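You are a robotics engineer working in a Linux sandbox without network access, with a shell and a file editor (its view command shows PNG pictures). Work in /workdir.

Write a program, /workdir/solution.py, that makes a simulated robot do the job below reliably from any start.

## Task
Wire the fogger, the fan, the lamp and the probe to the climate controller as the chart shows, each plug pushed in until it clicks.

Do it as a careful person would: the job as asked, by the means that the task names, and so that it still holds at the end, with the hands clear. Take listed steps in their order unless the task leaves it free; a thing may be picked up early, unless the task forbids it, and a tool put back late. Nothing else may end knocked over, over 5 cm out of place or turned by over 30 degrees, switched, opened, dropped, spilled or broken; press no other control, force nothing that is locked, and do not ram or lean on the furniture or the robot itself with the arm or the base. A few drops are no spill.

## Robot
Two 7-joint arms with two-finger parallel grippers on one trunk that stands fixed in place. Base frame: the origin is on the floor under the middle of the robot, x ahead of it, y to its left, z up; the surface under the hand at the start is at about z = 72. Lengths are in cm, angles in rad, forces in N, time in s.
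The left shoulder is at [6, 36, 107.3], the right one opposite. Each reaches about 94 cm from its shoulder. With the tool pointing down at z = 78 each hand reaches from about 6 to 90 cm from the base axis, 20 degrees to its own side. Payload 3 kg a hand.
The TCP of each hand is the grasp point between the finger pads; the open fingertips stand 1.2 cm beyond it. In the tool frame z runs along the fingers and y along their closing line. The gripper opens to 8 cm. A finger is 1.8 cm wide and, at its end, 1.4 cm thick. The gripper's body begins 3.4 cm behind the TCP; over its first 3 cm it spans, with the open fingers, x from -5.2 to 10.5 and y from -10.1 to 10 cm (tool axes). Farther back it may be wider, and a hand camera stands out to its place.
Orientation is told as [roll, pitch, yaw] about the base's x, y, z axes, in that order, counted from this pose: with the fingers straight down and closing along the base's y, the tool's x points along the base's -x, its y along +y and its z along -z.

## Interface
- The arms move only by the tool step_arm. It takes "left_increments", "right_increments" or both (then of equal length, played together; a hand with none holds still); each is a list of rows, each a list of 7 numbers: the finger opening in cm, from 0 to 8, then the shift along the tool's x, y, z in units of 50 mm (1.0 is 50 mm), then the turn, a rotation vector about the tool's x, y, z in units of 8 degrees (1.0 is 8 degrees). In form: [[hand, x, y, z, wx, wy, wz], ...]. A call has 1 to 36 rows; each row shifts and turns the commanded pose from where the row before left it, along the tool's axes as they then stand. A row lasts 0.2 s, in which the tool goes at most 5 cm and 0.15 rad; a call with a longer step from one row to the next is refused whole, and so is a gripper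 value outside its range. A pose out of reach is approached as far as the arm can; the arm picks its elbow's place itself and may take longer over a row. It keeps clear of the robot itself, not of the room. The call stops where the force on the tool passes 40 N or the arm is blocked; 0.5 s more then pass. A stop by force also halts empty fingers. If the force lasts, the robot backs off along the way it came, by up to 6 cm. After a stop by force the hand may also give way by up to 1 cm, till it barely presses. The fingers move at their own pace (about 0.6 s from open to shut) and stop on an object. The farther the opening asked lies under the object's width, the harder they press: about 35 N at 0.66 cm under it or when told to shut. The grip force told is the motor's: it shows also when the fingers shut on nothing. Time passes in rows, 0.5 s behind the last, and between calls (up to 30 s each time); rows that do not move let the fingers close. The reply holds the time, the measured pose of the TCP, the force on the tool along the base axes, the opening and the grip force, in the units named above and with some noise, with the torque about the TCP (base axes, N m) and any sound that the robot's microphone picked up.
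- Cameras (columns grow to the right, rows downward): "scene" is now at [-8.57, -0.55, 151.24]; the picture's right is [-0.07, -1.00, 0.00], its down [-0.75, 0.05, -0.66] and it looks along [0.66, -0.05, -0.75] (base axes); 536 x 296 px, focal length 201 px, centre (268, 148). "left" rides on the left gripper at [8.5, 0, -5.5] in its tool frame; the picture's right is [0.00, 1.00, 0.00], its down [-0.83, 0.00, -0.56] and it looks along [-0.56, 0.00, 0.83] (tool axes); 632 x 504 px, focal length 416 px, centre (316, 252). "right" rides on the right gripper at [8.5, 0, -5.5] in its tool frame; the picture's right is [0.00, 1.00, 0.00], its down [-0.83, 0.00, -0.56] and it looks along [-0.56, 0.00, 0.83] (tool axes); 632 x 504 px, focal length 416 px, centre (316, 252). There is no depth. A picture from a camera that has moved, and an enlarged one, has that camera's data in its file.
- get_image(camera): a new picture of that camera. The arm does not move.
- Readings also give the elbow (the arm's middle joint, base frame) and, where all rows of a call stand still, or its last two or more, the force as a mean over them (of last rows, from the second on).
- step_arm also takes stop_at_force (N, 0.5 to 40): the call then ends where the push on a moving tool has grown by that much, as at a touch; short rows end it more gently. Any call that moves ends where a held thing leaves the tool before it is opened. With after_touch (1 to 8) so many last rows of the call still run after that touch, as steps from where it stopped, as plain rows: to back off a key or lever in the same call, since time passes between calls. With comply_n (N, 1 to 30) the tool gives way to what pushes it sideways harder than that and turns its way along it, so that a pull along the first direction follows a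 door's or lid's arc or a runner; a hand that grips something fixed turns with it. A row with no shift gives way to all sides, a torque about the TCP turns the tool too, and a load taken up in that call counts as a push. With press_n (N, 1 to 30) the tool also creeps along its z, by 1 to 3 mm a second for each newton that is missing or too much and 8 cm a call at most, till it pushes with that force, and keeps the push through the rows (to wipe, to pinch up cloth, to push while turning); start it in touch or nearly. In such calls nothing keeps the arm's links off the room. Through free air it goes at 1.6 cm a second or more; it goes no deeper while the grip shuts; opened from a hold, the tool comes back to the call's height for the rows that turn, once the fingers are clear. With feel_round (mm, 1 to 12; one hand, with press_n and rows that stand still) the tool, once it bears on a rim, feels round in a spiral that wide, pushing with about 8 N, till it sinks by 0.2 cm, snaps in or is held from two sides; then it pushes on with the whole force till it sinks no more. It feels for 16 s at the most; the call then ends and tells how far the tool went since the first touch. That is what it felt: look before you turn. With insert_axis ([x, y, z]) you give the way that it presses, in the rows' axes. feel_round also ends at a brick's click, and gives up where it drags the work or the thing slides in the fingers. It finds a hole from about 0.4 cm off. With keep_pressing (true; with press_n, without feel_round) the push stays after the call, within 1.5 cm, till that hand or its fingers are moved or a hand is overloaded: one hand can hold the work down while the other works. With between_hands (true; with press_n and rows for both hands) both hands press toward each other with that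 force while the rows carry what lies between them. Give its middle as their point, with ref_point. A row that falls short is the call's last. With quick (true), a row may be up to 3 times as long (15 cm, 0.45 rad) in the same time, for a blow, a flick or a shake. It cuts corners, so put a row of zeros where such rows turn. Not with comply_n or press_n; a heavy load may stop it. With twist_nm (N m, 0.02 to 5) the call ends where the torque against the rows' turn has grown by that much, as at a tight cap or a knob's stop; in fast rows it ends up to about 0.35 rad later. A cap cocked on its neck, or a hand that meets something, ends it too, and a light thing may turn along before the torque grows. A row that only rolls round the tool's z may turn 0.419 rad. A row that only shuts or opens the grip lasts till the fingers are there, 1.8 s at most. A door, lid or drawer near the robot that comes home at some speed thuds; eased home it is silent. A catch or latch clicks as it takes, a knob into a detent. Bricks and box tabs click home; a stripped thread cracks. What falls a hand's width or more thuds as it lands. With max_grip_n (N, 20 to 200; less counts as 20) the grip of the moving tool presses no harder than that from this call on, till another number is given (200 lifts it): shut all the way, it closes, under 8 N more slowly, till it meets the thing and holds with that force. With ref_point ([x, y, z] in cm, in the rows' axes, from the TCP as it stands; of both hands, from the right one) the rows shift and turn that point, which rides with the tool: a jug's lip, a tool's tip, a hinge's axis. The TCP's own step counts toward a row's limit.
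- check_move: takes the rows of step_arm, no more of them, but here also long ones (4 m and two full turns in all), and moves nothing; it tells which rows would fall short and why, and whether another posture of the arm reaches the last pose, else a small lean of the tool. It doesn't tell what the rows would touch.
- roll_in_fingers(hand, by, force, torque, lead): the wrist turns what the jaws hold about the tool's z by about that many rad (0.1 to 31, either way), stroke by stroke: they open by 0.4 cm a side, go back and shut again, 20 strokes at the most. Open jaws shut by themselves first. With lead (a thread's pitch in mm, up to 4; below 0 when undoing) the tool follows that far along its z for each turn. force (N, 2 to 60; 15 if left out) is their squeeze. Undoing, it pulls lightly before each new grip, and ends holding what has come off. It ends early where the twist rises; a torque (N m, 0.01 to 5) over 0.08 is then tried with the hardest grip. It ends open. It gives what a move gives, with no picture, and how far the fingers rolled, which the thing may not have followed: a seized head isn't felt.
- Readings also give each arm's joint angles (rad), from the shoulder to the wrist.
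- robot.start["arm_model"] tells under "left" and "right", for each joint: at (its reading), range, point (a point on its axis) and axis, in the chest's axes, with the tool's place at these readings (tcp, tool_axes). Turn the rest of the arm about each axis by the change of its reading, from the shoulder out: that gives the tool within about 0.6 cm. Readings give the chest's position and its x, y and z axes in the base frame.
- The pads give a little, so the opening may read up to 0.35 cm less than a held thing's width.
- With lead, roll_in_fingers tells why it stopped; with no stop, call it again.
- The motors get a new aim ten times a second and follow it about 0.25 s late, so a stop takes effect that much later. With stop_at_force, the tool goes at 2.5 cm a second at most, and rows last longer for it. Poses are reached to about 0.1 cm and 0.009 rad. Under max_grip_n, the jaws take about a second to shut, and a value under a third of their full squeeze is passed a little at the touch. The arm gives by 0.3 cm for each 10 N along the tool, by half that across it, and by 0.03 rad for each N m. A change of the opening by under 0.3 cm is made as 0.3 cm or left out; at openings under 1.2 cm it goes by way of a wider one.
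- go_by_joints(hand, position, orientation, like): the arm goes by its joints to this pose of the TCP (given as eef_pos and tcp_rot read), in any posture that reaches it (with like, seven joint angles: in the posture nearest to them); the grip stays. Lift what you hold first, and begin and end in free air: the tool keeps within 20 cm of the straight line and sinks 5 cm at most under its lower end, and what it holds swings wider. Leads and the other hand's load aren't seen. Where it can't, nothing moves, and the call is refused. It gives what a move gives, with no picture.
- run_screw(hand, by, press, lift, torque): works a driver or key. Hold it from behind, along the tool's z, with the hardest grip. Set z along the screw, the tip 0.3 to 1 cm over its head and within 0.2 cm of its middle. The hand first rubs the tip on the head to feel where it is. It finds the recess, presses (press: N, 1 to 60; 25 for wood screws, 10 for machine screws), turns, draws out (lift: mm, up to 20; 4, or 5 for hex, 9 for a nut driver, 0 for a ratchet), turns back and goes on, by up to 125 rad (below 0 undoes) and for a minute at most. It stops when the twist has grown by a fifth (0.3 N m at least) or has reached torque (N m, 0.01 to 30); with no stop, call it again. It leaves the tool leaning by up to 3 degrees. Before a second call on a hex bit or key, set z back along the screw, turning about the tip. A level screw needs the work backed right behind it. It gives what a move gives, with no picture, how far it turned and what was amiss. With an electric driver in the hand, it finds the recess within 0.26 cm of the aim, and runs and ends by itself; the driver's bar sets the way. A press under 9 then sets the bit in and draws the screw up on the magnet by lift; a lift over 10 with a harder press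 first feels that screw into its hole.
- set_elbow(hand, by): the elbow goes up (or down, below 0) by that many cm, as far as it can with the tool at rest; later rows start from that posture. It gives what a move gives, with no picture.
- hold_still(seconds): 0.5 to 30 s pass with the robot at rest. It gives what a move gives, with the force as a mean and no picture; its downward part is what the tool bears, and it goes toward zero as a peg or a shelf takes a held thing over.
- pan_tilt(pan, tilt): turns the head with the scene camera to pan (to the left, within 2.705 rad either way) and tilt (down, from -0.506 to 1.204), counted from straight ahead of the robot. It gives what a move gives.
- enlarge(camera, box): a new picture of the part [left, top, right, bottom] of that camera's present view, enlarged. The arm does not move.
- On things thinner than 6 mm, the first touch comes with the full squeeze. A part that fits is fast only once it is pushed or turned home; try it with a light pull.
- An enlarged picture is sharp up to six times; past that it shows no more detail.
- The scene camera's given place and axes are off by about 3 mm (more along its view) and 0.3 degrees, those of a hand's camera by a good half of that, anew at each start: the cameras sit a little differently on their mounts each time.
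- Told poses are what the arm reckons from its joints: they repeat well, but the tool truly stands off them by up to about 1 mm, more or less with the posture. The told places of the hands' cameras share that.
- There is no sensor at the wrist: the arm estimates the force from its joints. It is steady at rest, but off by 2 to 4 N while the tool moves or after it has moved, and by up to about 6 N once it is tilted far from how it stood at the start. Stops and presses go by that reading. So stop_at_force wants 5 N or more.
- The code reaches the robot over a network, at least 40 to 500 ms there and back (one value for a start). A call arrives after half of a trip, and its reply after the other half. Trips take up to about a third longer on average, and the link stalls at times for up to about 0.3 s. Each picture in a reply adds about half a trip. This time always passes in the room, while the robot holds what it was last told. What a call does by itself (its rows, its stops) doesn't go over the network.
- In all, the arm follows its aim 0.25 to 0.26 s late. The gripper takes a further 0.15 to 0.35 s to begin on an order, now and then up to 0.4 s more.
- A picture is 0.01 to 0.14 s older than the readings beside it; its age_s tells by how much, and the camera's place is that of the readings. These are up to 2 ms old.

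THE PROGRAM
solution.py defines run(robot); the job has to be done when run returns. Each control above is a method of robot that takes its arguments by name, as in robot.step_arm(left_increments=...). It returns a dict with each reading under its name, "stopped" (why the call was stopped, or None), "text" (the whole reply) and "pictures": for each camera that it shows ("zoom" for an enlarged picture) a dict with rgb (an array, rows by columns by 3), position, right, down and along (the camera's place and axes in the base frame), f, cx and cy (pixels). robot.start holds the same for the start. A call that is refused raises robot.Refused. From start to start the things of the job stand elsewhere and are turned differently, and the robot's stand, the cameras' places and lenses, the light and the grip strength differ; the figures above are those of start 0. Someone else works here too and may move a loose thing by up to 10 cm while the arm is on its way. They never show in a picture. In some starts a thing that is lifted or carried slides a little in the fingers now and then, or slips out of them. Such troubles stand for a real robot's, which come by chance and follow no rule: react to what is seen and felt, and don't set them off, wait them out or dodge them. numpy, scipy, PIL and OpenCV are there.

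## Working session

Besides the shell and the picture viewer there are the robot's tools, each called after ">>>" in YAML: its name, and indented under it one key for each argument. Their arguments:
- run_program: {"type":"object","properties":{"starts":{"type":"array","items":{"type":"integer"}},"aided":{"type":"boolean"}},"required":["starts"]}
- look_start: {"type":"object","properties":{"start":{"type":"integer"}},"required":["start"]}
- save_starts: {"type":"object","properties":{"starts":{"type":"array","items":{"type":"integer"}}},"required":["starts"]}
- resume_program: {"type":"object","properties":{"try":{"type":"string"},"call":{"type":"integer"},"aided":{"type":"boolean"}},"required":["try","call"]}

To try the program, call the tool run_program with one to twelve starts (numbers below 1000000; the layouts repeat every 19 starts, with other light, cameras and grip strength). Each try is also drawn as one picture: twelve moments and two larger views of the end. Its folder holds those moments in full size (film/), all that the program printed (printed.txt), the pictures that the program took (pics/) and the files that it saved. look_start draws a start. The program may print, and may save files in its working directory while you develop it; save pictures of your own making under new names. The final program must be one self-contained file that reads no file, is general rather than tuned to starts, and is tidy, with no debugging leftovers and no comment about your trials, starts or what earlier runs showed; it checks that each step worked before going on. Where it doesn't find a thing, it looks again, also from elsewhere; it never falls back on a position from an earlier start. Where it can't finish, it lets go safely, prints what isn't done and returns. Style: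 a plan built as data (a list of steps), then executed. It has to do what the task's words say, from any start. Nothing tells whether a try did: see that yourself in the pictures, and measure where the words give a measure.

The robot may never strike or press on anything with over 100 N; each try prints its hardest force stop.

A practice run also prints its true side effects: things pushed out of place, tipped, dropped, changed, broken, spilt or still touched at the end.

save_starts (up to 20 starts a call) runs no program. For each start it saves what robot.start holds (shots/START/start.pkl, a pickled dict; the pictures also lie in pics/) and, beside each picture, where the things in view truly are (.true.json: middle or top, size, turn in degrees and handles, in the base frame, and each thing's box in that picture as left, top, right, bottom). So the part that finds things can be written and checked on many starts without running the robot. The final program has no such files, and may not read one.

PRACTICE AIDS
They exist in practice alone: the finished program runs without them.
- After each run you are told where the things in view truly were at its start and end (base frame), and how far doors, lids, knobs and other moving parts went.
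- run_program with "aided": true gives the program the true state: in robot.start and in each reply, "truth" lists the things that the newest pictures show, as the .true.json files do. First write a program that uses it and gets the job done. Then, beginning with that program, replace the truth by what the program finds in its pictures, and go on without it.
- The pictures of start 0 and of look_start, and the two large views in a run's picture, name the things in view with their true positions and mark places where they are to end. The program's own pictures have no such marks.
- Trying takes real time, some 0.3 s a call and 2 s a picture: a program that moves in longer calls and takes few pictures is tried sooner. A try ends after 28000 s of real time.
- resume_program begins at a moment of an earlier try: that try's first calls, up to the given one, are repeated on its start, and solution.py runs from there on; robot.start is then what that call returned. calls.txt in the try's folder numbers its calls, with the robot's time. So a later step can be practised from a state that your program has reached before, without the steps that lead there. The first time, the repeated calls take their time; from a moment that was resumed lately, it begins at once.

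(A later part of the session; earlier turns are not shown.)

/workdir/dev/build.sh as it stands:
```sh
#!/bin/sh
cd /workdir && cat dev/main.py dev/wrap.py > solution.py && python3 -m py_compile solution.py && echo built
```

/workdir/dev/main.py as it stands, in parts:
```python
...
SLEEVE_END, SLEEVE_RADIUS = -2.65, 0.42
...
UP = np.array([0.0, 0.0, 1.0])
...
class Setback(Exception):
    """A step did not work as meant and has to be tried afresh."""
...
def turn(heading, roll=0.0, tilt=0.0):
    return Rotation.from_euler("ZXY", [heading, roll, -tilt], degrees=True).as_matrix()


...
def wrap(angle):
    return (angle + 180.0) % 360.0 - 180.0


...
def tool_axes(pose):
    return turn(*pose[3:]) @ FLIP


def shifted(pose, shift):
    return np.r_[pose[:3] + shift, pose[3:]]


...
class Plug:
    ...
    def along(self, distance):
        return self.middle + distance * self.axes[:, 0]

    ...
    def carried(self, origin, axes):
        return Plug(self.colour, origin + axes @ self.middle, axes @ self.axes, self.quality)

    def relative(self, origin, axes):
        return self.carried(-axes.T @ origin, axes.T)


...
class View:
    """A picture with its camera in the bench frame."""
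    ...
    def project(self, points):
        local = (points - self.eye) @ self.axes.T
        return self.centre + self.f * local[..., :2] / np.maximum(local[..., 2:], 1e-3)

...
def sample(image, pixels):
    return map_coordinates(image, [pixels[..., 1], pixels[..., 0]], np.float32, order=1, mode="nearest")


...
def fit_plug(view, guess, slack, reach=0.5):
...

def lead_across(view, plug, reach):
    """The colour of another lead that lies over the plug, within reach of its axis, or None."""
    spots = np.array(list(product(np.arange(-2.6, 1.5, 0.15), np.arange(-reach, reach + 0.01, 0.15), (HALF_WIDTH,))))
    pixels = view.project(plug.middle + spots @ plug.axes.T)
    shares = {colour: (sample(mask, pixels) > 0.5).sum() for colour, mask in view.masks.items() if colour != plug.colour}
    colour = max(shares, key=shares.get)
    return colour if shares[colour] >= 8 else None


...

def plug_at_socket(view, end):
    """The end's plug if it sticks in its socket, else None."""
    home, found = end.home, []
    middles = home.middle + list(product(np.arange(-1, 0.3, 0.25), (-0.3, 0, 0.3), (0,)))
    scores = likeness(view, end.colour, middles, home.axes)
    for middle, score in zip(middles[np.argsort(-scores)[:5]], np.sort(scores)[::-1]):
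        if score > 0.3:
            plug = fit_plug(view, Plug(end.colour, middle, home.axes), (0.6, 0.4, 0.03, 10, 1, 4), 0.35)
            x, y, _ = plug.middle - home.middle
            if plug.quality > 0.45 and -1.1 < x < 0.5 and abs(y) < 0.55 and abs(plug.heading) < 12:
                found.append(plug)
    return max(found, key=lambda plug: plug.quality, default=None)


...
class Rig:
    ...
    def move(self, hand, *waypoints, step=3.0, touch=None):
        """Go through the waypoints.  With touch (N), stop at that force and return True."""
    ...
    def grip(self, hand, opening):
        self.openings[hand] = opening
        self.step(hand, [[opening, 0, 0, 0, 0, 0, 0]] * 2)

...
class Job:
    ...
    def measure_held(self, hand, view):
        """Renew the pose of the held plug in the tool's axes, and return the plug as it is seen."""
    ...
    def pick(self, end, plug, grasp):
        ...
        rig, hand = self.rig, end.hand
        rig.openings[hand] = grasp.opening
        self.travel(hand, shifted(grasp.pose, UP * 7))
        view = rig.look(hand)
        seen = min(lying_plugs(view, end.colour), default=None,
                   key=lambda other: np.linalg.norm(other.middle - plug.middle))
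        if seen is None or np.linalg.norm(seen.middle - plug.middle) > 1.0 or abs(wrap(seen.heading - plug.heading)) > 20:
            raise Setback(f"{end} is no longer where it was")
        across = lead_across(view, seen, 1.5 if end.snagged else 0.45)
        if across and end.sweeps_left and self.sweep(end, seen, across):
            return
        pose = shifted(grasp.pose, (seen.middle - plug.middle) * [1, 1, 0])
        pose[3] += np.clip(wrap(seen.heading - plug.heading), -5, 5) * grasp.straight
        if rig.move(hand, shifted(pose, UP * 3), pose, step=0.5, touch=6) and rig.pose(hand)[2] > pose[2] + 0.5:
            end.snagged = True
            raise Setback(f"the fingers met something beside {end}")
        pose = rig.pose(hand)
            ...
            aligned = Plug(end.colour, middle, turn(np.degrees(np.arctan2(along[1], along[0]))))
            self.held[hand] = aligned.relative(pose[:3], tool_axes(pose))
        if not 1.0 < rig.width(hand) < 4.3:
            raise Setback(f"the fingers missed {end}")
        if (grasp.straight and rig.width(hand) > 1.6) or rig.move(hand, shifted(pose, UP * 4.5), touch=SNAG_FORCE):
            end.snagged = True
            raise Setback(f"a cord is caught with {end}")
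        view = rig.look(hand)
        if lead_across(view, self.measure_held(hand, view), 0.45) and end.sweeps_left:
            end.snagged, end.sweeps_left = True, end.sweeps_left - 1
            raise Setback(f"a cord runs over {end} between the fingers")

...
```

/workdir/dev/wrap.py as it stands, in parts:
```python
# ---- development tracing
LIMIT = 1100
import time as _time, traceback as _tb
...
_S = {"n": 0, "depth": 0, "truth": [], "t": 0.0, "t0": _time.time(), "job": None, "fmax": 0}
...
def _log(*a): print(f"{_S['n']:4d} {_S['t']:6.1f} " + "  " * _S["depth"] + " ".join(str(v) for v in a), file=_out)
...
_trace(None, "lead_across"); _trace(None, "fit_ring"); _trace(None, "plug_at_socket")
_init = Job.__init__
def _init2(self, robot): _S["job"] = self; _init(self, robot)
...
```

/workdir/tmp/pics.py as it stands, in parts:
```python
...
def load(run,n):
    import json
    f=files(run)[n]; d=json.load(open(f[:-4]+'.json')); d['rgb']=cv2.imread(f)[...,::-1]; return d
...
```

```bash
cd /workdir; python3 - <<'EOF'
import sys,pickle,numpy as np; sys.path.insert(0,'dev')
import main as M
np.set_printoptions(precision=2,suppress=True)
R=pickle.load(open('tmp/held.pkl','rb'))
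D=[];E=[]
for a,b in zip(R,R[1:]):
    if a[0]==b[0] and a[2]==b[2] and b[1]-a[1]<14 and abs(b[3][3])<10:
        rel=lambda r:(r[8]-r[3][:3])@M.tool_axes(r[3])@(M.turn(0,0,45)@M.FLIP).T
        d=rel(b)-rel(a); D.append(d); E.append(rel(b))
        if np.abs(d).max()>0.3: print(a[0],a[1],b[1],d,a[10],b[10])
print(len(D),np.std(D,0)); print(np.percentile(E,[0,5,50,95,100],axis=0))
EOF
grep -h "fr: 3\|feel_round" runs/01[4-6]*/trace.txt | grep -o "feel_round': [0-9]\|heard: [a-z]*" | sort | uniq -c
```

```text
166 [0.06 0.07 0.05]
[[ 0.44 -0.13 -1.39]
 [ 0.69 -0.08 -1.27]
 [ 0.97 -0.   -0.95]
 [ 1.24  0.1  -0.84]
 [ 1.45  0.13 -0.6 ]]
    124 feel_round': 3
    106 heard: snap
```

```bash
cd /workdir; python3 - <<'EOF'
s=open('dev/main.py').read()
def rep(a,b,n=1):
    global s
    assert s.count(a)==n,(a,s.count(a))
    s=s.replace(a,b)
i=s.index('def lead_across('); j=s.index('def plug_at_socket(')
s=s[:i]+'''def lead_across(view, plug, rear, reach):
    """The colour of another lead that shows over the plug, from rear on and within reach of its axis."""
    spots = np.array(list(product(np.arange(rear, 1.4, 0.15), np.arange(-reach, reach + 0.01, 0.15), (0.6,))))
    pixels = view.project(plug.middle + spots @ plug.axes.T)
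    counts = {colour: (sample(mask, pixels) > 0.5).sum() for colour, mask in view.masks.items() if colour != plug.colour}
    colour = max(counts, key=counts.get)
    return colour if counts[colour] >= 8 else None


def held_plug(view, guess):
    """The plug in the fingers.  Its tilt shows poorly from above and is taken to be about as it was."""
    def refined(start):
        first = fit_plug(view, start, (0.6, 0.3, 0.4, 0.2, 1.0, 5))
        return max(first, fit_plug(view, first, (0.6, 0.3, 0.4, 0.2, 1.0, 5)), key=lambda plug: plug.quality)

    best = refined(guess)
    if best.quality < 0.55:
        for shift, drop, skew in product((0, -0.8, 0.8), (0, -0.6), (0, -20, 20)):
            plug = refined(Plug(guess.colour, guess.along(shift) + drop * UP, guess.axes @ turn(skew)))
            best = plug if plug.quality > best.quality + 0.1 else best
    return best


'''+s[j:]
rep("lead_across(view, seen, 1.5 if end.snagged else 0.45)","lead_across(view, seen, SLEEVE_END, 1.5 if end.snagged else 0.45)")
rep("lead_across(view, self.measure_held(hand, view), 0.45)","lead_across(view, self.measure_held(hand, view), -1.1, 0.45)")
open('dev/main.py','w').write(s)
w=open('dev/wrap.py').read()
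w=w.replace("_init = Job.__init__",'''DROP = 0.4
import random as _random
_carry = Job.carry
def _dropping_carry(self, end, goal):
    rng = _S.setdefault("rng", _random.Random(str(self.rig.robot.start["left_eef_pos"])))
    if abs(goal[3]) < 10 and rng.random() < DROP and _S.setdefault("drops", []).count(end) < 1:
        _S["drops"].append(end)
        share = rng.choice((0.5, 0.8, 1.0, 1.0, 1.2)); start = self.rig.pose(end.hand)
        _carry(self, end, start + (goal - start) * min(share, 1))
        if share > 1: self.rig.move(end.hand, shifted(goal, [3, 0, -2]), step=1.0)
        _log("!! INJECTED DROP", share)
        self.rig.grip(end.hand, 2.4)
        raise Setback("the held thing left the tool (injected)")
    return _carry(self, end, goal)
Job.carry = _dropping_carry
_init = Job.__init__''').replace("LIMIT = 1100","LIMIT = 1500")
open('dev/wrap.py','w').write(w)
EOF
cat > tmp/t9.py <<'EOF'
import sys,pickle,numpy as np; sys.path.insert(0,'dev'); sys.path.insert(0,'tmp')
import main as M, pics
np.set_printoptions(precision=2,suppress=True)
R=pickle.load(open('tmp/held.pkl','rb'))[::2]; rng=np.random.default_rng(0); E=[]
for run,n,c,pose,o,A,est,ang,true,yaw,tilt in R:
    v=M.View(pics.load(run,n),o,A)
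    g=M.Plug(c,np.array([0.95,0,-1.0]),np.eye(3)).relative(np.zeros(3),M.turn(0,0,45)@M.FLIP).carried(pose[:3],M.tool_axes(pose))
    p=M.held_plug(v,g); g.middle=g.middle+M.turn(pose[3])@[rng.uniform(-.9,.9),0,rng.uniform(-.5,.3)]; q=M.held_plug(v,g)
    E.append(np.r_[(p.middle-true)@M.turn(pose[3]),(q.middle-p.middle)@M.turn(pose[3]),M.wrap(p.heading-pose[3]),p.quality,q.quality])
print(np.percentile(E,[0,2,10,50,90,98,100],axis=0))
EOF
python3 tmp/t9.py; dev/build.sh
```

```text
[[-0.36 -0.39 -0.65 -0.68 -0.05 -0.23 -3.42  0.56  0.55]
 [-0.31 -0.31 -0.5  -0.01 -0.02 -0.15 -2.35  0.6   0.56]
 [-0.22 -0.21 -0.3  -0.   -0.   -0.08 -1.42  0.66  0.64]
 [ 0.02 -0.04 -0.05 -0.    0.   -0.01  0.15  0.84  0.84]
 [ 0.21  0.15  0.16  0.    0.01  0.04  1.65  0.92  0.93]
 [ 0.33  0.26  0.3   0.18  0.03  0.1   2.51  0.96  0.96]
 [ 0.45  0.36  0.38  0.91  0.05  0.18  4.14  0.99  0.98]]
built
```

>>> run_program:
  starts: [2001,2002,2003,2004]
  aided: true

```text
start 2001: the program ran to its end; ended at 700 s after 427 calls; force stops 0; side effects: none; picture: runs/017_start2001/film.png
truly, at the start (base frame, cm): blue lead middle [54.7, -0.1, 72.3]; blue plug middle [48.5, 27.7, 72.7], turned 11.0 degrees; blue plug middle [60.2, -27.9, 72.7], turned -168.0 degrees; yellow lead middle [55.6, -10.7, 72.2]; yellow plug middle [58.8, 20.9, 72.7], turned 1.0 degrees; yellow plug middle [53.5, -42.4, 72.7], turned 178.0 degrees; red lead middle [44.2, 1.1, 72.2]; red plug middle [44.3, 36.6, 72.7], turned 0.0 degrees; red plug middle [44.0, -34.4, 72.7], turned 180.0 degrees; green lead middle [61.3, 19.4, 72.4]; green plug middle [61.4, 41.3, 72.7], turned 2.0 degrees
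truly, at the end (base frame, cm): blue lead middle [52.5, 4.1, 73.4]; blue plug middle [61.9, 25.5, 75.9], turned -88.0 degrees; blue plug middle [62.0, -17.0, 76.0], turned -91.0 degrees; yellow lead middle [52.6, -4.8, 73.4]; yellow plug middle [61.9, 20.5, 76.0], turned -89.0 degrees; yellow plug middle [61.9, -28.9, 76.0], turned -93.0 degrees; red lead middle [52.4, -11.6, 73.3]; red plug middle [62.0, 15.5, 76.0], turned -89.0 degrees; red plug middle [62.0, -40.9, 76.0], turned -92.0 degrees; green lead middle [55.8, 17.1, 73.2]; green plug middle [62.2, 30.5, 76.0], turned -90.0 degrees; wiring chart middle [87.6, -5.7, 90.3], turned -79.0 degrees
Trying again: the held thing left the tool (injected)
Trying again: the held thing left the tool (injected)
Trying again: the held thing left the tool (injected)
sim 698 s, real 967 s, 427 calls

start 2002: the program ran to its end; ended at 594 s after 395 calls; force stops 0; side effects: none; picture: runs/017_start2002/film.png
truly, at the start (base frame, cm): blue lead middle [59.6, -1.7, 72.2]; blue plug middle [54.6, 26.4, 72.7], turned 9.0 degrees; blue plug middle [64.5, -29.7, 72.7], turned -170.0 degrees; yellow lead middle [56.9, -13.6, 72.3]; yellow plug middle [57.4, 18.4, 72.9], turned -5.0 degrees; yellow plug middle [57.7, -45.5, 72.7], turned -179.0 degrees; red lead middle [49.3, 2.3, 72.2]; red plug middle [55.4, 37.2, 72.7], turned -12.0 degrees; red plug middle [43.2, -32.7, 72.7], turned 170.0 degrees; green lead middle [71.1, 8.5, 72.3]; green plug middle [69.1, 29.7, 72.7], turned 6.0 degrees; wiring chart middle [99.4, -15.4, 90.3], turned -92.0 degrees
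truly, at the end (base frame, cm): blue lead middle [63.0, -6.2, 73.5]; blue plug middle [71.9, 15.6, 75.9], turned -91.0 degrees; blue plug middle [72.0, -26.9, 75.9], turned -91.0 degrees; yellow lead middle [62.6, -14.3, 73.4]; yellow plug middle [71.9, 10.5, 76.0], turned -89.0 degrees; yellow plug middle [72.0, -39.0, 76.0], turned -90.0 degrees; red lead middle [62.2, -22.7, 73.3]; red plug middle [72.0, 5.5, 76.0], turned -90.0 degrees; red plug middle [72.0, -50.9, 76.0], turned -91.0 degrees; green lead middle [65.4, 6.2, 73.1]; green plug middle [72.2, 20.5, 76.0], turned -90.0 degrees; wiring chart middle [99.4, -15.4, 90.3], turned -92.0 degrees
Trying again: the held thing left the tool (injected)
Trying again: the yellow plug for the LIGHT socket is no longer where it was
Trying again: the fingers met something beside the yellow plug for the LIGHT socket
Trying again: the held thing left the tool (injected)
sim 592 s, real 867 s, 395 calls

start 2003: the program ran to its end; ended at 524 s after 397 calls; force stops 0; side effects: none; picture: runs/017_start2003/film.png
truly, at the start (base frame, cm): blue lead middle [56.5, -1.6, 72.2]; blue plug middle [57.8, 26.9, 72.7], turned -4.0 degrees; blue plug middle [56.8, -30.0, 72.7], turned -176.0 degrees; yellow lead middle [52.3, -20.4, 72.3]; yellow plug middle [57.3, -51.9, 72.7], turned -171.0 degrees; red lead middle [50.3, -1.5, 72.2]; red plug middle [49.8, 33.9, 72.7], turned 1.0 degrees; red plug middle [50.6, -36.9, 72.7], turned -180.0 degrees; green lead middle [61.7, 10.7, 72.5]; green plug middle [61.4, 32.6, 72.7], turned -6.0 degrees; wiring chart middle [90.7, -10.4, 90.3], turned -97.0 degrees
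truly, at the end (base frame, cm): blue lead middle [53.0, -6.2, 73.2]; blue plug middle [61.9, 15.5, 75.9], turned -90.0 degrees; blue plug middle [61.9, -27.0, 76.0], turned -91.0 degrees; yellow lead middle [52.6, -14.4, 73.6]; yellow plug middle [61.9, 10.5, 76.0], turned -89.0 degrees; yellow plug middle [61.9, -39.0, 76.1], turned -88.0 degrees; red lead middle [52.8, -21.3, 73.1]; red plug middle [62.0, 5.5, 76.0], turned -89.0 degrees; red plug middle [62.0, -51.0, 76.0], turned -91.0 degrees; green lead middle [56.3, 7.9, 73.3]; green plug middle [62.2, 20.5, 76.0], turned -90.0 degrees
Trying again: the held thing left the tool (injected)
Trying again: the held thing left the tool (injected)
Trying again: the held thing left the tool (injected)
sim 523 s, real 856 s, 397 calls

start 2004: the program ran to its end; ended at 850 s after 478 calls; force stops 1, the hardest at 40 N; side effects: none; picture: runs/017_start2004/film.png
truly, at the start (base frame, cm): blue lead middle [56.7, 6.2, 72.2]; blue plug middle [59.7, 34.5, 72.7], turned -8.0 degrees; blue plug middle [54.3, -22.2, 72.7], turned 176.0 degrees; yellow lead middle [46.0, 0.7, 72.2]; yellow plug middle [46.2, 32.7, 72.7], turned 0.0 degrees; yellow plug middle [45.9, -31.2, 72.7], turned 180.0 degrees; red lead middle [38.4, 15.2, 72.2]; red plug middle [44.9, 50.0, 72.7], turned -11.0 degrees; red plug middle [31.6, -19.6, 72.7], turned 169.0 degrees; green lead middle [60.8, 23.5, 72.4]; green plug middle [57.2, 37.8, 72.7], turned -23.0 degrees
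truly, at the end (base frame, cm): blue lead middle [54.5, 10.4, 73.5]; blue plug middle [62.0, 30.5, 76.0], turned -90.0 degrees; blue plug middle [62.0, -12.0, 76.0], turned -46.0 degrees; yellow lead middle [51.7, 0.6, 73.6]; yellow plug middle [61.9, 25.5, 76.0], turned -89.0 degrees; yellow plug middle [62.0, -24.0, 76.0], turned -91.0 degrees; red lead middle [51.6, -7.7, 73.3]; red plug middle [62.0, 20.5, 76.0], turned -89.0 degrees; red plug middle [61.9, -35.9, 76.1], turned -92.0 degrees; green lead middle [58.4, 22.1, 73.3]; green plug middle [62.2, 35.6, 76.0], turned -92.0 degrees
Trying again: the left arm was stopped: stopped in row 14 (left hand): the force on the tool passed its limit at 40 N (the readings are from after the stop); the commanded pose is now the measured one
Trying again: the fingers met something beside the blue plug for the FOG socket
Trying again: the held thing left the tool (injected)
Trying again: the held thing left the tool (injected)
Trying again: the held thing left the tool (injected)
Trying again: the held thing left the tool (injected)
Trying again: the held thing left the tool (injected)
sim 847 s, real 1039 s, 478 calls
```

```bash
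cd /workdir && wc dev/main.py && cat dev/build.sh
```

```text
 1216  6959 58899 dev/main.py
#!/bin/sh
cd /workdir && cat dev/main.py dev/wrap.py > solution.py && python3 -m py_compile solution.py && echo built
```

```bash
cd /workdir && sed -n 1,420p dev/main.py
```

```text
"""Wire the fogger, the fan, the lamp and the probe to the climate controller.

Lengths are in cm and angles in degrees.  Work is planned in the bench frame: its origin lies on
the table under the middle of the controller's face, x runs into the faces, y to the left, z up.
A pose is (x, y, z, heading, roll, tilt).  A hand's heading is the side that its camera is on,
and tilt leans the fingers that way; a plug's heading is the way that its pin points.
"""
from dataclasses import dataclass
from itertools import product

import cv2
import numpy as np
from scipy.ndimage import map_coordinates
from scipy.spatial.transform import Rotation

# The wiring chart: lead, port of the controller, device.  The probe's lead is fixed to it.
CHART = [("blue", "FOG", "fogger"), ("red", "FAN", "fan"), ("yellow", "LIGHT", "lamp"),
         ("green", "PROBE", None)]

# The equipment: y of each socket, and solids as (x from, x to, y from, y to, height).
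TABLE_Z = 72.0
SOCKET_Y = {"PROBE": 7.5, "FOG": 2.5, "LIGHT": -2.5, "FAN": -7.5,
            "fogger": -40.0, "lamp": -52.0, "fan": -64.0}
SOCKET_Z, RING_RADIUS = 4.0, 0.92
PROBE_OUTLET = np.array([0.0, -20.0])
PROBE_TETHER = 33.0
SIDE_WALL_Y = -104.0
SOLIDS = [
    (0, 7, -10.5, 10.5, 11.0),                                                  # controller
    (0, 6, -22.6, -17.4, 6.0), (2.5, 5, -21.2, -18.8, 12.0),                    # probe
    (0, 8, -44.3, -35.7, 7.0), (0.5, 8, -43.5, -36.5, 13.3), (2.8, 5.2, -41.2, -38.8, 16.3),  # fogger
    (0, 7, -55.8, -48.2, 7.0), (2.4, 5, -57.0, -47.0, 18.3),                    # lamp
    (0, 7, -68.3, -59.7, 7.0), (1.6, 5, -68.4, -59.6, 15.9),                    # fan
    (5, 25, -56.0, -10.5, 37.0), (7, 25, -10.5, 6.0, 37.0),                     # room for the chart
]

# A plug, about the middle of its body.
HALF_LENGTH, HALF_WIDTH, EDGE_RADIUS = 1.5, 0.7, 0.26
SLEEVE_END, SLEEVE_RADIUS = -2.65, 0.42
PIN_LENGTH = {"blue": 0.92, "red": 0.92, "yellow": 0.92, "green": 1.32}
CORD_HEIGHT = 0.45

# Pins go in level with the hand at this tilt: its camera then passes over the devices.
PLUGGING_TILT = 45.0
# The pin is offered this far nose up, since the push tips the hand down.
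NOSE_UP = 1.0
SNAG_FORCE = 10.0  # newtons: more than this on a carried plug means that a cord is caught
ARM_GIVE = np.array([0.015, 0.015, 0.03])  # cm per newton, along the tool's axes
LOOKOUT = {"left": np.array([-17.0, -2, 36, 90, 0, 34]), "right": np.array([-17.0, -43, 36, -90, 0, 34])}
PARKED = {"left": np.array([-17.0, 14, 36, 90, 0, 34]), "right": np.array([-17.0, -59, 36, -90, 0, 34])}
SIDE = {"left": 1, "right": -1}
UP = np.array([0.0, 0.0, 1.0])
FLIP = np.diag([1.0, -1.0, -1.0])


class Setback(Exception):
    """A step did not work as meant and has to be tried afresh."""


# ---------------------------------------------------------------------------------- geometry

def turn(heading, roll=0.0, tilt=0.0):
    return Rotation.from_euler("ZXY", [heading, roll, -tilt], degrees=True).as_matrix()


def angles(matrix, near=0.0):
    heading, roll, dip = Rotation.from_matrix(matrix).as_euler("ZXY", degrees=True)
    return np.array([near + wrap(heading - near), roll, -dip])


def wrap(angle):
    return (angle + 180.0) % 360.0 - 180.0


def ahead(heading):
    return turn(heading)[:, 0]


def tool_axes(pose):
    return turn(*pose[3:]) @ FLIP


def shifted(pose, shift):
    return np.r_[pose[:3] + shift, pose[3:]]


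def between(start, end, step=1.0, swing=7.0):
    """Evenly spaced poses after start, up to end."""
    change = end - start
    count = int(np.ceil(max(np.linalg.norm(change[:3]) / step, np.abs(change[3:]).sum() / swing, 1)))
    return [start + change * k / count for k in range(1, count + 1)]


def block(xs, ys, zs, step):
    """Points on the surface of a box."""
    axes = [np.linspace(a, b, int(np.ceil(abs(b - a) / step)) + 1) for a, b in (xs, ys, zs)]
    grid = np.stack(np.meshgrid(*axes, indexing="ij"), -1)
    inner = np.zeros(grid.shape[:3], bool)
    inner[1:-1, 1:-1, 1:-1] = True
    return grid[~inner]


PALM = np.vstack([
    block((-2, 2), (-10.2, 10.2), (-10, -3.4), 0.8),
    block((-5.2, -3), (-2, 2), (-8.4, -4.6), 0.5),
    block((-1.25, 1.25), (-1.4, 1.4), (-2.5, 0), 0.6) @ turn(0, 0, 34).T + [8.5, 0, -5.5],
    block((-4.4, 4.4), (-4.4, 4.4), (-24, -10.7), 2.2)])
FINGER = np.vstack([block((-0.9, 0.9), (0, 1.4), (-0.8, 1.2), 0.25),
                    block((-1.1, 1.1), (0.2, 2.8), (-3.4, -1.6), 0.5)])


def finger_points(opening):
    finger = FINGER + [0, opening / 2, 0]
    return np.vstack([finger, finger * [1, -1, 1]])


def tip_depth(tilt):
    """How far the lowest edge of the fingertips lies under the TCP."""
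    return 1.2 * np.cos(np.radians(tilt)) + 0.9 * np.sin(np.radians(tilt))


def rounded_body():
    ways = block((-1, 1), (-1, 1), (-1, 1), 0.25)
    ways /= np.linalg.norm(ways, axis=1, keepdims=True)
    core = np.array([HALF_LENGTH, HALF_WIDTH, HALF_WIDTH]) - EDGE_RADIUS
    return np.vstack([ways[(ways * signs >= 0).all(1)] * EDGE_RADIUS + core * signs
                      for signs in product((-1, 1), repeat=3)])


BODY = rounded_body()


@dataclass
class Plug:
    colour: str
    middle: np.ndarray
    axes: np.ndarray
    quality: float = 1.0

    @property
    def heading(self):
        return angles(self.axes)[0]

    def along(self, distance):
        return self.middle + distance * self.axes[:, 0]

    @property
    def tip(self):
        return self.along(HALF_LENGTH + PIN_LENGTH[self.colour])

    def carried(self, origin, axes):
        return Plug(self.colour, origin + axes @ self.middle, axes @ self.axes, self.quality)

    def relative(self, origin, axes):
        return self.carried(-axes.T @ origin, axes.T)


@dataclass(eq=False)
class End:
    """One plug of a lead, with the hand that handles it and the socket that it is meant for."""
    colour: str
    hand: str
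    socket: str
    mouth: np.ndarray
    seated: bool = False
    clicked: bool = False
    snagged: bool = False
    sweeps_left: int = 6
    rakes_done: int = 0

    def __str__(self):
        return f"the {self.colour} plug for the {self.socket} socket"

    @property
    def home(self):
        return Plug(self.colour, self.mouth - [HALF_LENGTH, 0, 0], np.eye(3))


# ------------------------------------------------------------------------------------ vision

class View:
    """A picture with its camera in the bench frame."""

    def __init__(self, picture, origin, axes):
        self.rgb = np.asarray(picture["rgb"], np.float32)
        self.eye = (np.asarray(picture["position"], float) - origin) @ axes
        self.axes = np.array([picture[key] for key in ("right", "down", "along")], float) @ axes
        self.f = picture["f"]
        self.centre = np.array([picture["cx"], picture["cy"]]) - 0.5
        red, green, blue = cv2.split(cv2.GaussianBlur(self.rgb, (0, 0), 0.7))
        warm, cool = np.log((red + 8) / (green + 8)), np.log((blue + 8) / (green + 8))
        self.masks = {"blue": (cool > 0.25) & (warm < -0.2) & (blue > 55),
                      "red": (warm > 0.52) & (red > 55),
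                      "green": (warm < -0.25) & (cool < -0.15) & (green > 45),
                      "yellow": (cool < -0.6) & (np.abs(warm - 0.1) < 0.2) & (green > 75)}
        self.metal = np.clip((cool - np.median(cool)) / 0.2, 0, 1) * ~np.any(list(self.masks.values()), axis=0)
        self.contrast = {"blue": blue - red, "red": red - green, "green": green - red,
                         "yellow": (red + green) / 2 - blue, "ring": blue}

    def project(self, points):
        local = (points - self.eye) @ self.axes.T
        return self.centre + self.f * local[..., :2] / np.maximum(local[..., 2:], 1e-3)

    def scale(self, point):
        """Pixels per cm at a point."""
        return self.f / ((point - self.eye) @ self.axes[2])

    def at_height(self, pixel, z):
        ray = np.r_[(np.asarray(pixel) - self.centre) / self.f, 1.0] @ self.axes
        return self.eye + ray * (z - self.eye[2]) / min(ray[2], -1e-3)

    def shows(self, pixels, border=2):
        return ((pixels > border) & (pixels < np.array(self.rgb.shape[1::-1]) - 1 - border)).all(-1)

    def others(self, colour):
        return np.any([mask for name, mask in self.masks.items() if name != colour], axis=0)


def sample(image, pixels):
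    return map_coordinates(image, [pixels[..., 1], pixels[..., 0]], np.float32, order=1, mode="nearest")


def fit_outline(view, contrast, outline, middle, axes, slack, reach):
    """Move a shape till its outline lies where the contrast falls off.

    outline(middle, axes) gives points round the shape in its own axes and which of them count;
    slack holds how far it may be expected to shift along and turn about those axes.
    Returns its middle, its axes and the share of the outline that lies on an edge.
    """
    stiffness = np.diag((0.1 / np.r_[slack[:3], np.radians(slack[3:])]) ** 2)
    offset, quality = np.zeros(6), 0.0
    for share in (1, 1, 0.6, 0.4, 0.25, 0.15):
        local, usable = outline(middle, axes)
        points = middle + local @ axes.T
        pixels, scale = view.project(points), view.scale(middle)
        usable = usable & view.shows(pixels)
        if scale <= 0 or usable.sum() < 20:
            return middle, axes, 0.0
        normals = (np.roll(pixels, -1, 0) - np.roll(pixels, 1, 0))[:, ::-1] * [1, -1]
        normals /= np.linalg.norm(normals, axis=1, keepdims=True) + 1e-9
        normals *= np.sign((normals * (pixels - pixels.mean(0))).sum())
        span = max(2.5, reach * share * scale)
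        steps = np.arange(-span - 1, span + 1.01, 0.5)
        profile = sample(contrast, pixels[:, None] + steps[None, :, None] * normals[:, None])
        fall, steps = profile[:, :-4] - profile[:, 4:], steps[2:-2]
        peak = (fall * np.exp(-0.5 * (steps / span) ** 2)).argmax(1)
        height = fall[np.arange(len(fall)), peak]
        crest = np.clip(fall - 0.6 * height[:, None], 0, None) * (np.abs(steps - steps[peak, None]) <= 2.5)
        miss = (crest @ steps) / (crest.sum(1) + 1e-9) / scale
        found = usable & (height > max(5.0, 0.25 * np.percentile(height[usable], 75)))
        pull = np.stack([((view.project(points + 0.01 * way) - pixels) * normals).sum(1)
                         for way in axes.T], 1) / (0.01 * scale)
        jacobian = np.hstack([pull, np.cross(local, pull)])
        step, tolerance = np.zeros(6), max(0.015, 0.5 / scale)
        for loose in (12, 6, 3, 1.5, 1):
            weight = found / (1 + ((miss - jacobian @ step) / (loose * tolerance)) ** 2)
            normal = jacobian.T * weight * min(1.0, 0.03 / tolerance) ** 2
            step = np.linalg.solve(normal @ jacobian + stiffness, normal @ miss - stiffness @ offset)
        offset += step
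        middle, axes = middle + axes @ step[:3], axes @ Rotation.from_rotvec(step[3:]).as_matrix()
        quality = (found & (np.abs(miss - jacobian @ step) < 2.5 * tolerance)).sum() / usable.sum()
    return middle, axes, quality


def fit_plug(view, guess, slack, reach=0.5):
    hidden = cv2.dilate(view.others(guess.colour).astype(np.uint8), np.ones((5, 5), np.uint8))

    def outline(middle, axes):
        pixels = view.project(middle + BODY @ axes.T)
        hull = cv2.convexHull(pixels.astype(np.float32), returnPoints=False)[:, 0]
        hull = np.r_[hull, hull[0]]
        length = np.r_[0, np.cumsum(np.linalg.norm(np.diff(pixels[hull], axis=0), axis=1))]
        marks = np.linspace(0, length[-1], 100, endpoint=False)
        local = np.stack([np.interp(marks, length, BODY[hull, k]) for k in range(3)], 1)
        pixels = view.project(middle + local @ axes.T)
        sleeve = view.project(middle + np.outer(np.linspace(-HALF_LENGTH, SLEEVE_END, 6), axes[:, 0]))
        gap = np.linalg.norm(pixels[:, None] - sleeve, axis=2).min(1) / view.scale(middle)
        return local, (gap > SLEEVE_RADIUS + 0.08) & (sample(hidden, pixels) < 0.5)

    return Plug(guess.colour, *fit_outline(view, view.contrast[guess.colour], outline,
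                                           guess.middle, guess.axes, slack, reach))


def likeness(view, colour, middles, axes):
    """Up to 1: how well the colour covers a plug's body and sleeve and stops around it, and a pin shows."""
    paint = (view.masks[colour] + 0.5 * view.others(colour)).astype(np.float32)
    parts = [(0.6, paint, product((-1.15, -0.6, 0, 0.6, 1.15), (-0.45, 0, 0.45))),
             (0.2, paint, product((-1.9, -2.2, -2.5), (0,))),
             (0.2, view.metal, product((1.85, 2.0, 2.15), (0,))),
             (-0.3, paint, product((2.1, 2.4), (-0.3, 0, 0.3))),
             (-0.5, paint, product((-1.2, -0.4, 0.4, 1.2), (-1.3, 1.3)))]
    score, shown = 0.0, True
    for weight, evidence, spots in parts:
        pixels = view.project(middles[..., None, :] + np.array(list(spots)) @ np.swapaxes(axes, -1, -2)[..., :2, :])
        score, shown = score + weight * sample(evidence, pixels).mean(-1), shown & view.shows(pixels).all(-1)
    return score * shown


def lying_plugs(view, colour):
    """The plugs of one colour that lie on the table in this view."""
    mask, others = view.masks[colour], view.others(colour)
    scale = view.scale(view.at_height(view.centre, HALF_WIDTH))
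    disc = cv2.getStructuringElement(cv2.MORPH_ELLIPSE, (int(0.8 * scale) | 1,) * 2)
    whole = mask | (cv2.morphologyEx(mask.astype(np.uint8), cv2.MORPH_CLOSE, disc).astype(bool)
                    & cv2.dilate(others.astype(np.uint8), np.ones((3, 3), np.uint8)).astype(bool))
    cores = cv2.distanceTransform(whole.astype(np.uint8), cv2.DIST_L2, 5) > 0.42 * scale
    count, labels = cv2.connectedComponents(cores.astype(np.uint8))
    turns = np.array([turn(heading) for heading in range(0, 360, 12)])
    plugs = []
    for label in range(1, count):
        pixels = np.argwhere(labels == label)[:, ::-1]
        pixels = pixels[np.random.default_rng(0).permutation(len(pixels))[:150]]
        middles = np.array([view.at_height(pixel, HALF_WIDTH) for pixel in pixels])
        scores = likeness(view, colour, middles[:, None], turns)
        spot, way = np.unravel_index(scores.argmax(), scores.shape)
        if scores.max() < 0.3 or not on_worktop(middles[spot]):
            continue
        plug = fit_plug(view, Plug(colour, middles[spot], turns[way]), (1, 1, 0.01, 0.1, 0.1, 30))
        plug.quality *= likeness(view, colour, plug.middle, plug.axes)
        if plug.quality > 0.3:
            plugs.append(plug)
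    plugs.sort(key=lambda plug: -plug.quality)
    return [plug for k, plug in enumerate(plugs)
            if all(np.linalg.norm(plug.middle - better.middle) > 2.5 for better in plugs[:k])]


def lead_across(view, plug, rear, reach):
    """The colour of another lead that shows over the plug, from rear on and within reach of its axis."""
    spots = np.array(list(product(np.arange(rear, 1.4, 0.15), np.arange(-reach, reach + 0.01, 0.15), (0.6,))))
    pixels = view.project(plug.middle + spots @ plug.axes.T)
    counts = {colour: (sample(mask, pixels) > 0.5).sum() for colour, mask in view.masks.items() if colour != plug.colour}
    colour = max(counts, key=counts.get)
    return colour if counts[colour] >= 8 else None


def held_plug(view, guess):
    """The plug in the fingers.  Its tilt shows poorly from above and is taken to be about as it was."""
    def refined(start):
        first = fit_plug(view, start, (0.6, 0.3, 0.4, 0.2, 1.0, 5))
        return max(first, fit_plug(view, first, (0.6, 0.3, 0.4, 0.2, 1.0, 5)), key=lambda plug: plug.quality)

    best = refined(guess)
    if best.quality < 0.55:
        for shift, drop, skew in product((0, -0.8, 0.8), (0, -0.6), (0, -20, 20)):
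            plug = refined(Plug(guess.colour, guess.along(shift) + drop * UP, guess.axes @ turn(skew)))
            best = plug if plug.quality > best.quality + 0.1 else best
    return best


def plug_at_socket(view, end):
    """The end's plug if it sticks in its socket, else None."""
    home, found = end.home, []
    middles = home.middle + list(product(np.arange(-1, 0.3, 0.25), (-0.3, 0, 0.3), (0,)))
    scores = likeness(view, end.colour, middles, home.axes)
    for middle, score in zip(middles[np.argsort(-scores)[:5]], np.sort(scores)[::-1]):
        if score > 0.3:
            plug = fit_plug(view, Plug(end.colour, middle, home.axes), (0.6, 0.4, 0.03, 10, 1, 4), 0.35)
            x, y, _ = plug.middle - home.middle
            if plug.quality > 0.45 and -1.1 < x < 0.5 and abs(y) < 0.55 and abs(plug.heading) < 12:
                found.append(plug)
    return max(found, key=lambda plug: plug.quality, default=None)


def on_worktop(point):
    x, y, _ = point
    return -42 < x < 8 and -95 < y < 48 and not any(x0 < x and y0 < y < y1 for x0, _, y0, y1, _ in SOLIDS)


def socket_rings(view):
    """The middles of all pale rings of a socket's size, taken to be at a socket's height."""
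    grey = cv2.resize(view.rgb.mean(2), None, fx=2, fy=2, interpolation=cv2.INTER_CUBIC)
    rings = []
    for level in range(60, 215, 12):
        contours, tree = cv2.findContours((grey > level).astype(np.uint8), cv2.RETR_CCOMP, cv2.CHAIN_APPROX_NONE)
        for k, contour in enumerate(contours):
            if tree[0, k, 3] >= 0 or tree[0, k, 2] < 0 or not 40 < len(contour) < 500:
                continue
            centre, size, _ = cv2.fitEllipse(contour)
            area = cv2.contourArea(contour)
            if abs(area - np.pi / 4 * size[0] * size[1]) > 0.03 * area:
                continue
            middle = view.at_height(np.array(centre) / 2 - 0.25, SOCKET_Z)
            radius = np.ptp(contour[:, 0, 0]) / 4 / view.scale(middle)
            if 0.85 < radius / RING_RADIUS < 1.25 and all(np.linalg.norm(middle - ring) > 1 for ring in rings):
                rings.append(middle)
    return rings


def fit_row(rings):
    """Match rings to the row of sockets: its origin and heading, or None."""
    rings, ys = np.array(rings).reshape(-1, 3)[:, :2], np.array(list(SOCKET_Y.values()))
    best = []
    for first, second, y in product(rings, rings, ys[:4]):
        if first[1] - second[1] > 25:
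            left = (first - second) / np.linalg.norm(first - second)
            gaps = np.linalg.norm(first + np.outer(ys - y, left)[:, None] - rings, axis=2)
            pairs = [(ys[k], *rings[gaps[k].argmin()]) for k in range(len(ys)) if gaps[k].min() < 1.2]
            best = max(best, pairs, key=len)
    best = np.array(best).reshape(-1, 3)
    if (best[:, 0] > -20).sum() < 3 or (best[:, 0] < -20).sum() < 2:
        return None
    left, origin = np.polyfit(best[:, 0], best[:, 1:], 1)
    return origin, np.degrees(np.arctan2(-left[0], left[1]))


def fit_ring(view, guess):
    around = np.linspace(0, 2 * np.pi, 80, endpoint=False)
    circle = RING_RADIUS * np.stack([0 * around, np.cos(around), np.sin(around)], 1)
    starts = guess + list(product(np.arange(-1.1, 1.11, 0.05), np.arange(-0.9, 0.91, 0.1), np.arange(-0.8, 0.81, 0.2)))
    rims = view.project(starts[:, None, None] + np.stack([0.85 * circle[::2], 1.15 * circle[::2]]))
    inner, outer = sample(view.contrast["ring"], rims).mean(2).T
    middle, _, quality = fit_outline(view, view.contrast["ring"], lambda *_: (circle, np.ones(80, bool)),
                                     starts[(inner - outer).argmax()], np.eye(3), (1, 1, 1, 0.1, 0.1, 0.1), 0.15)
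    return middle, quality


# ---------------------------------------------------------------------------------- the table

class Table:
    """Height maps of what stands and lies on the table, to keep the hand clear of it."""
```

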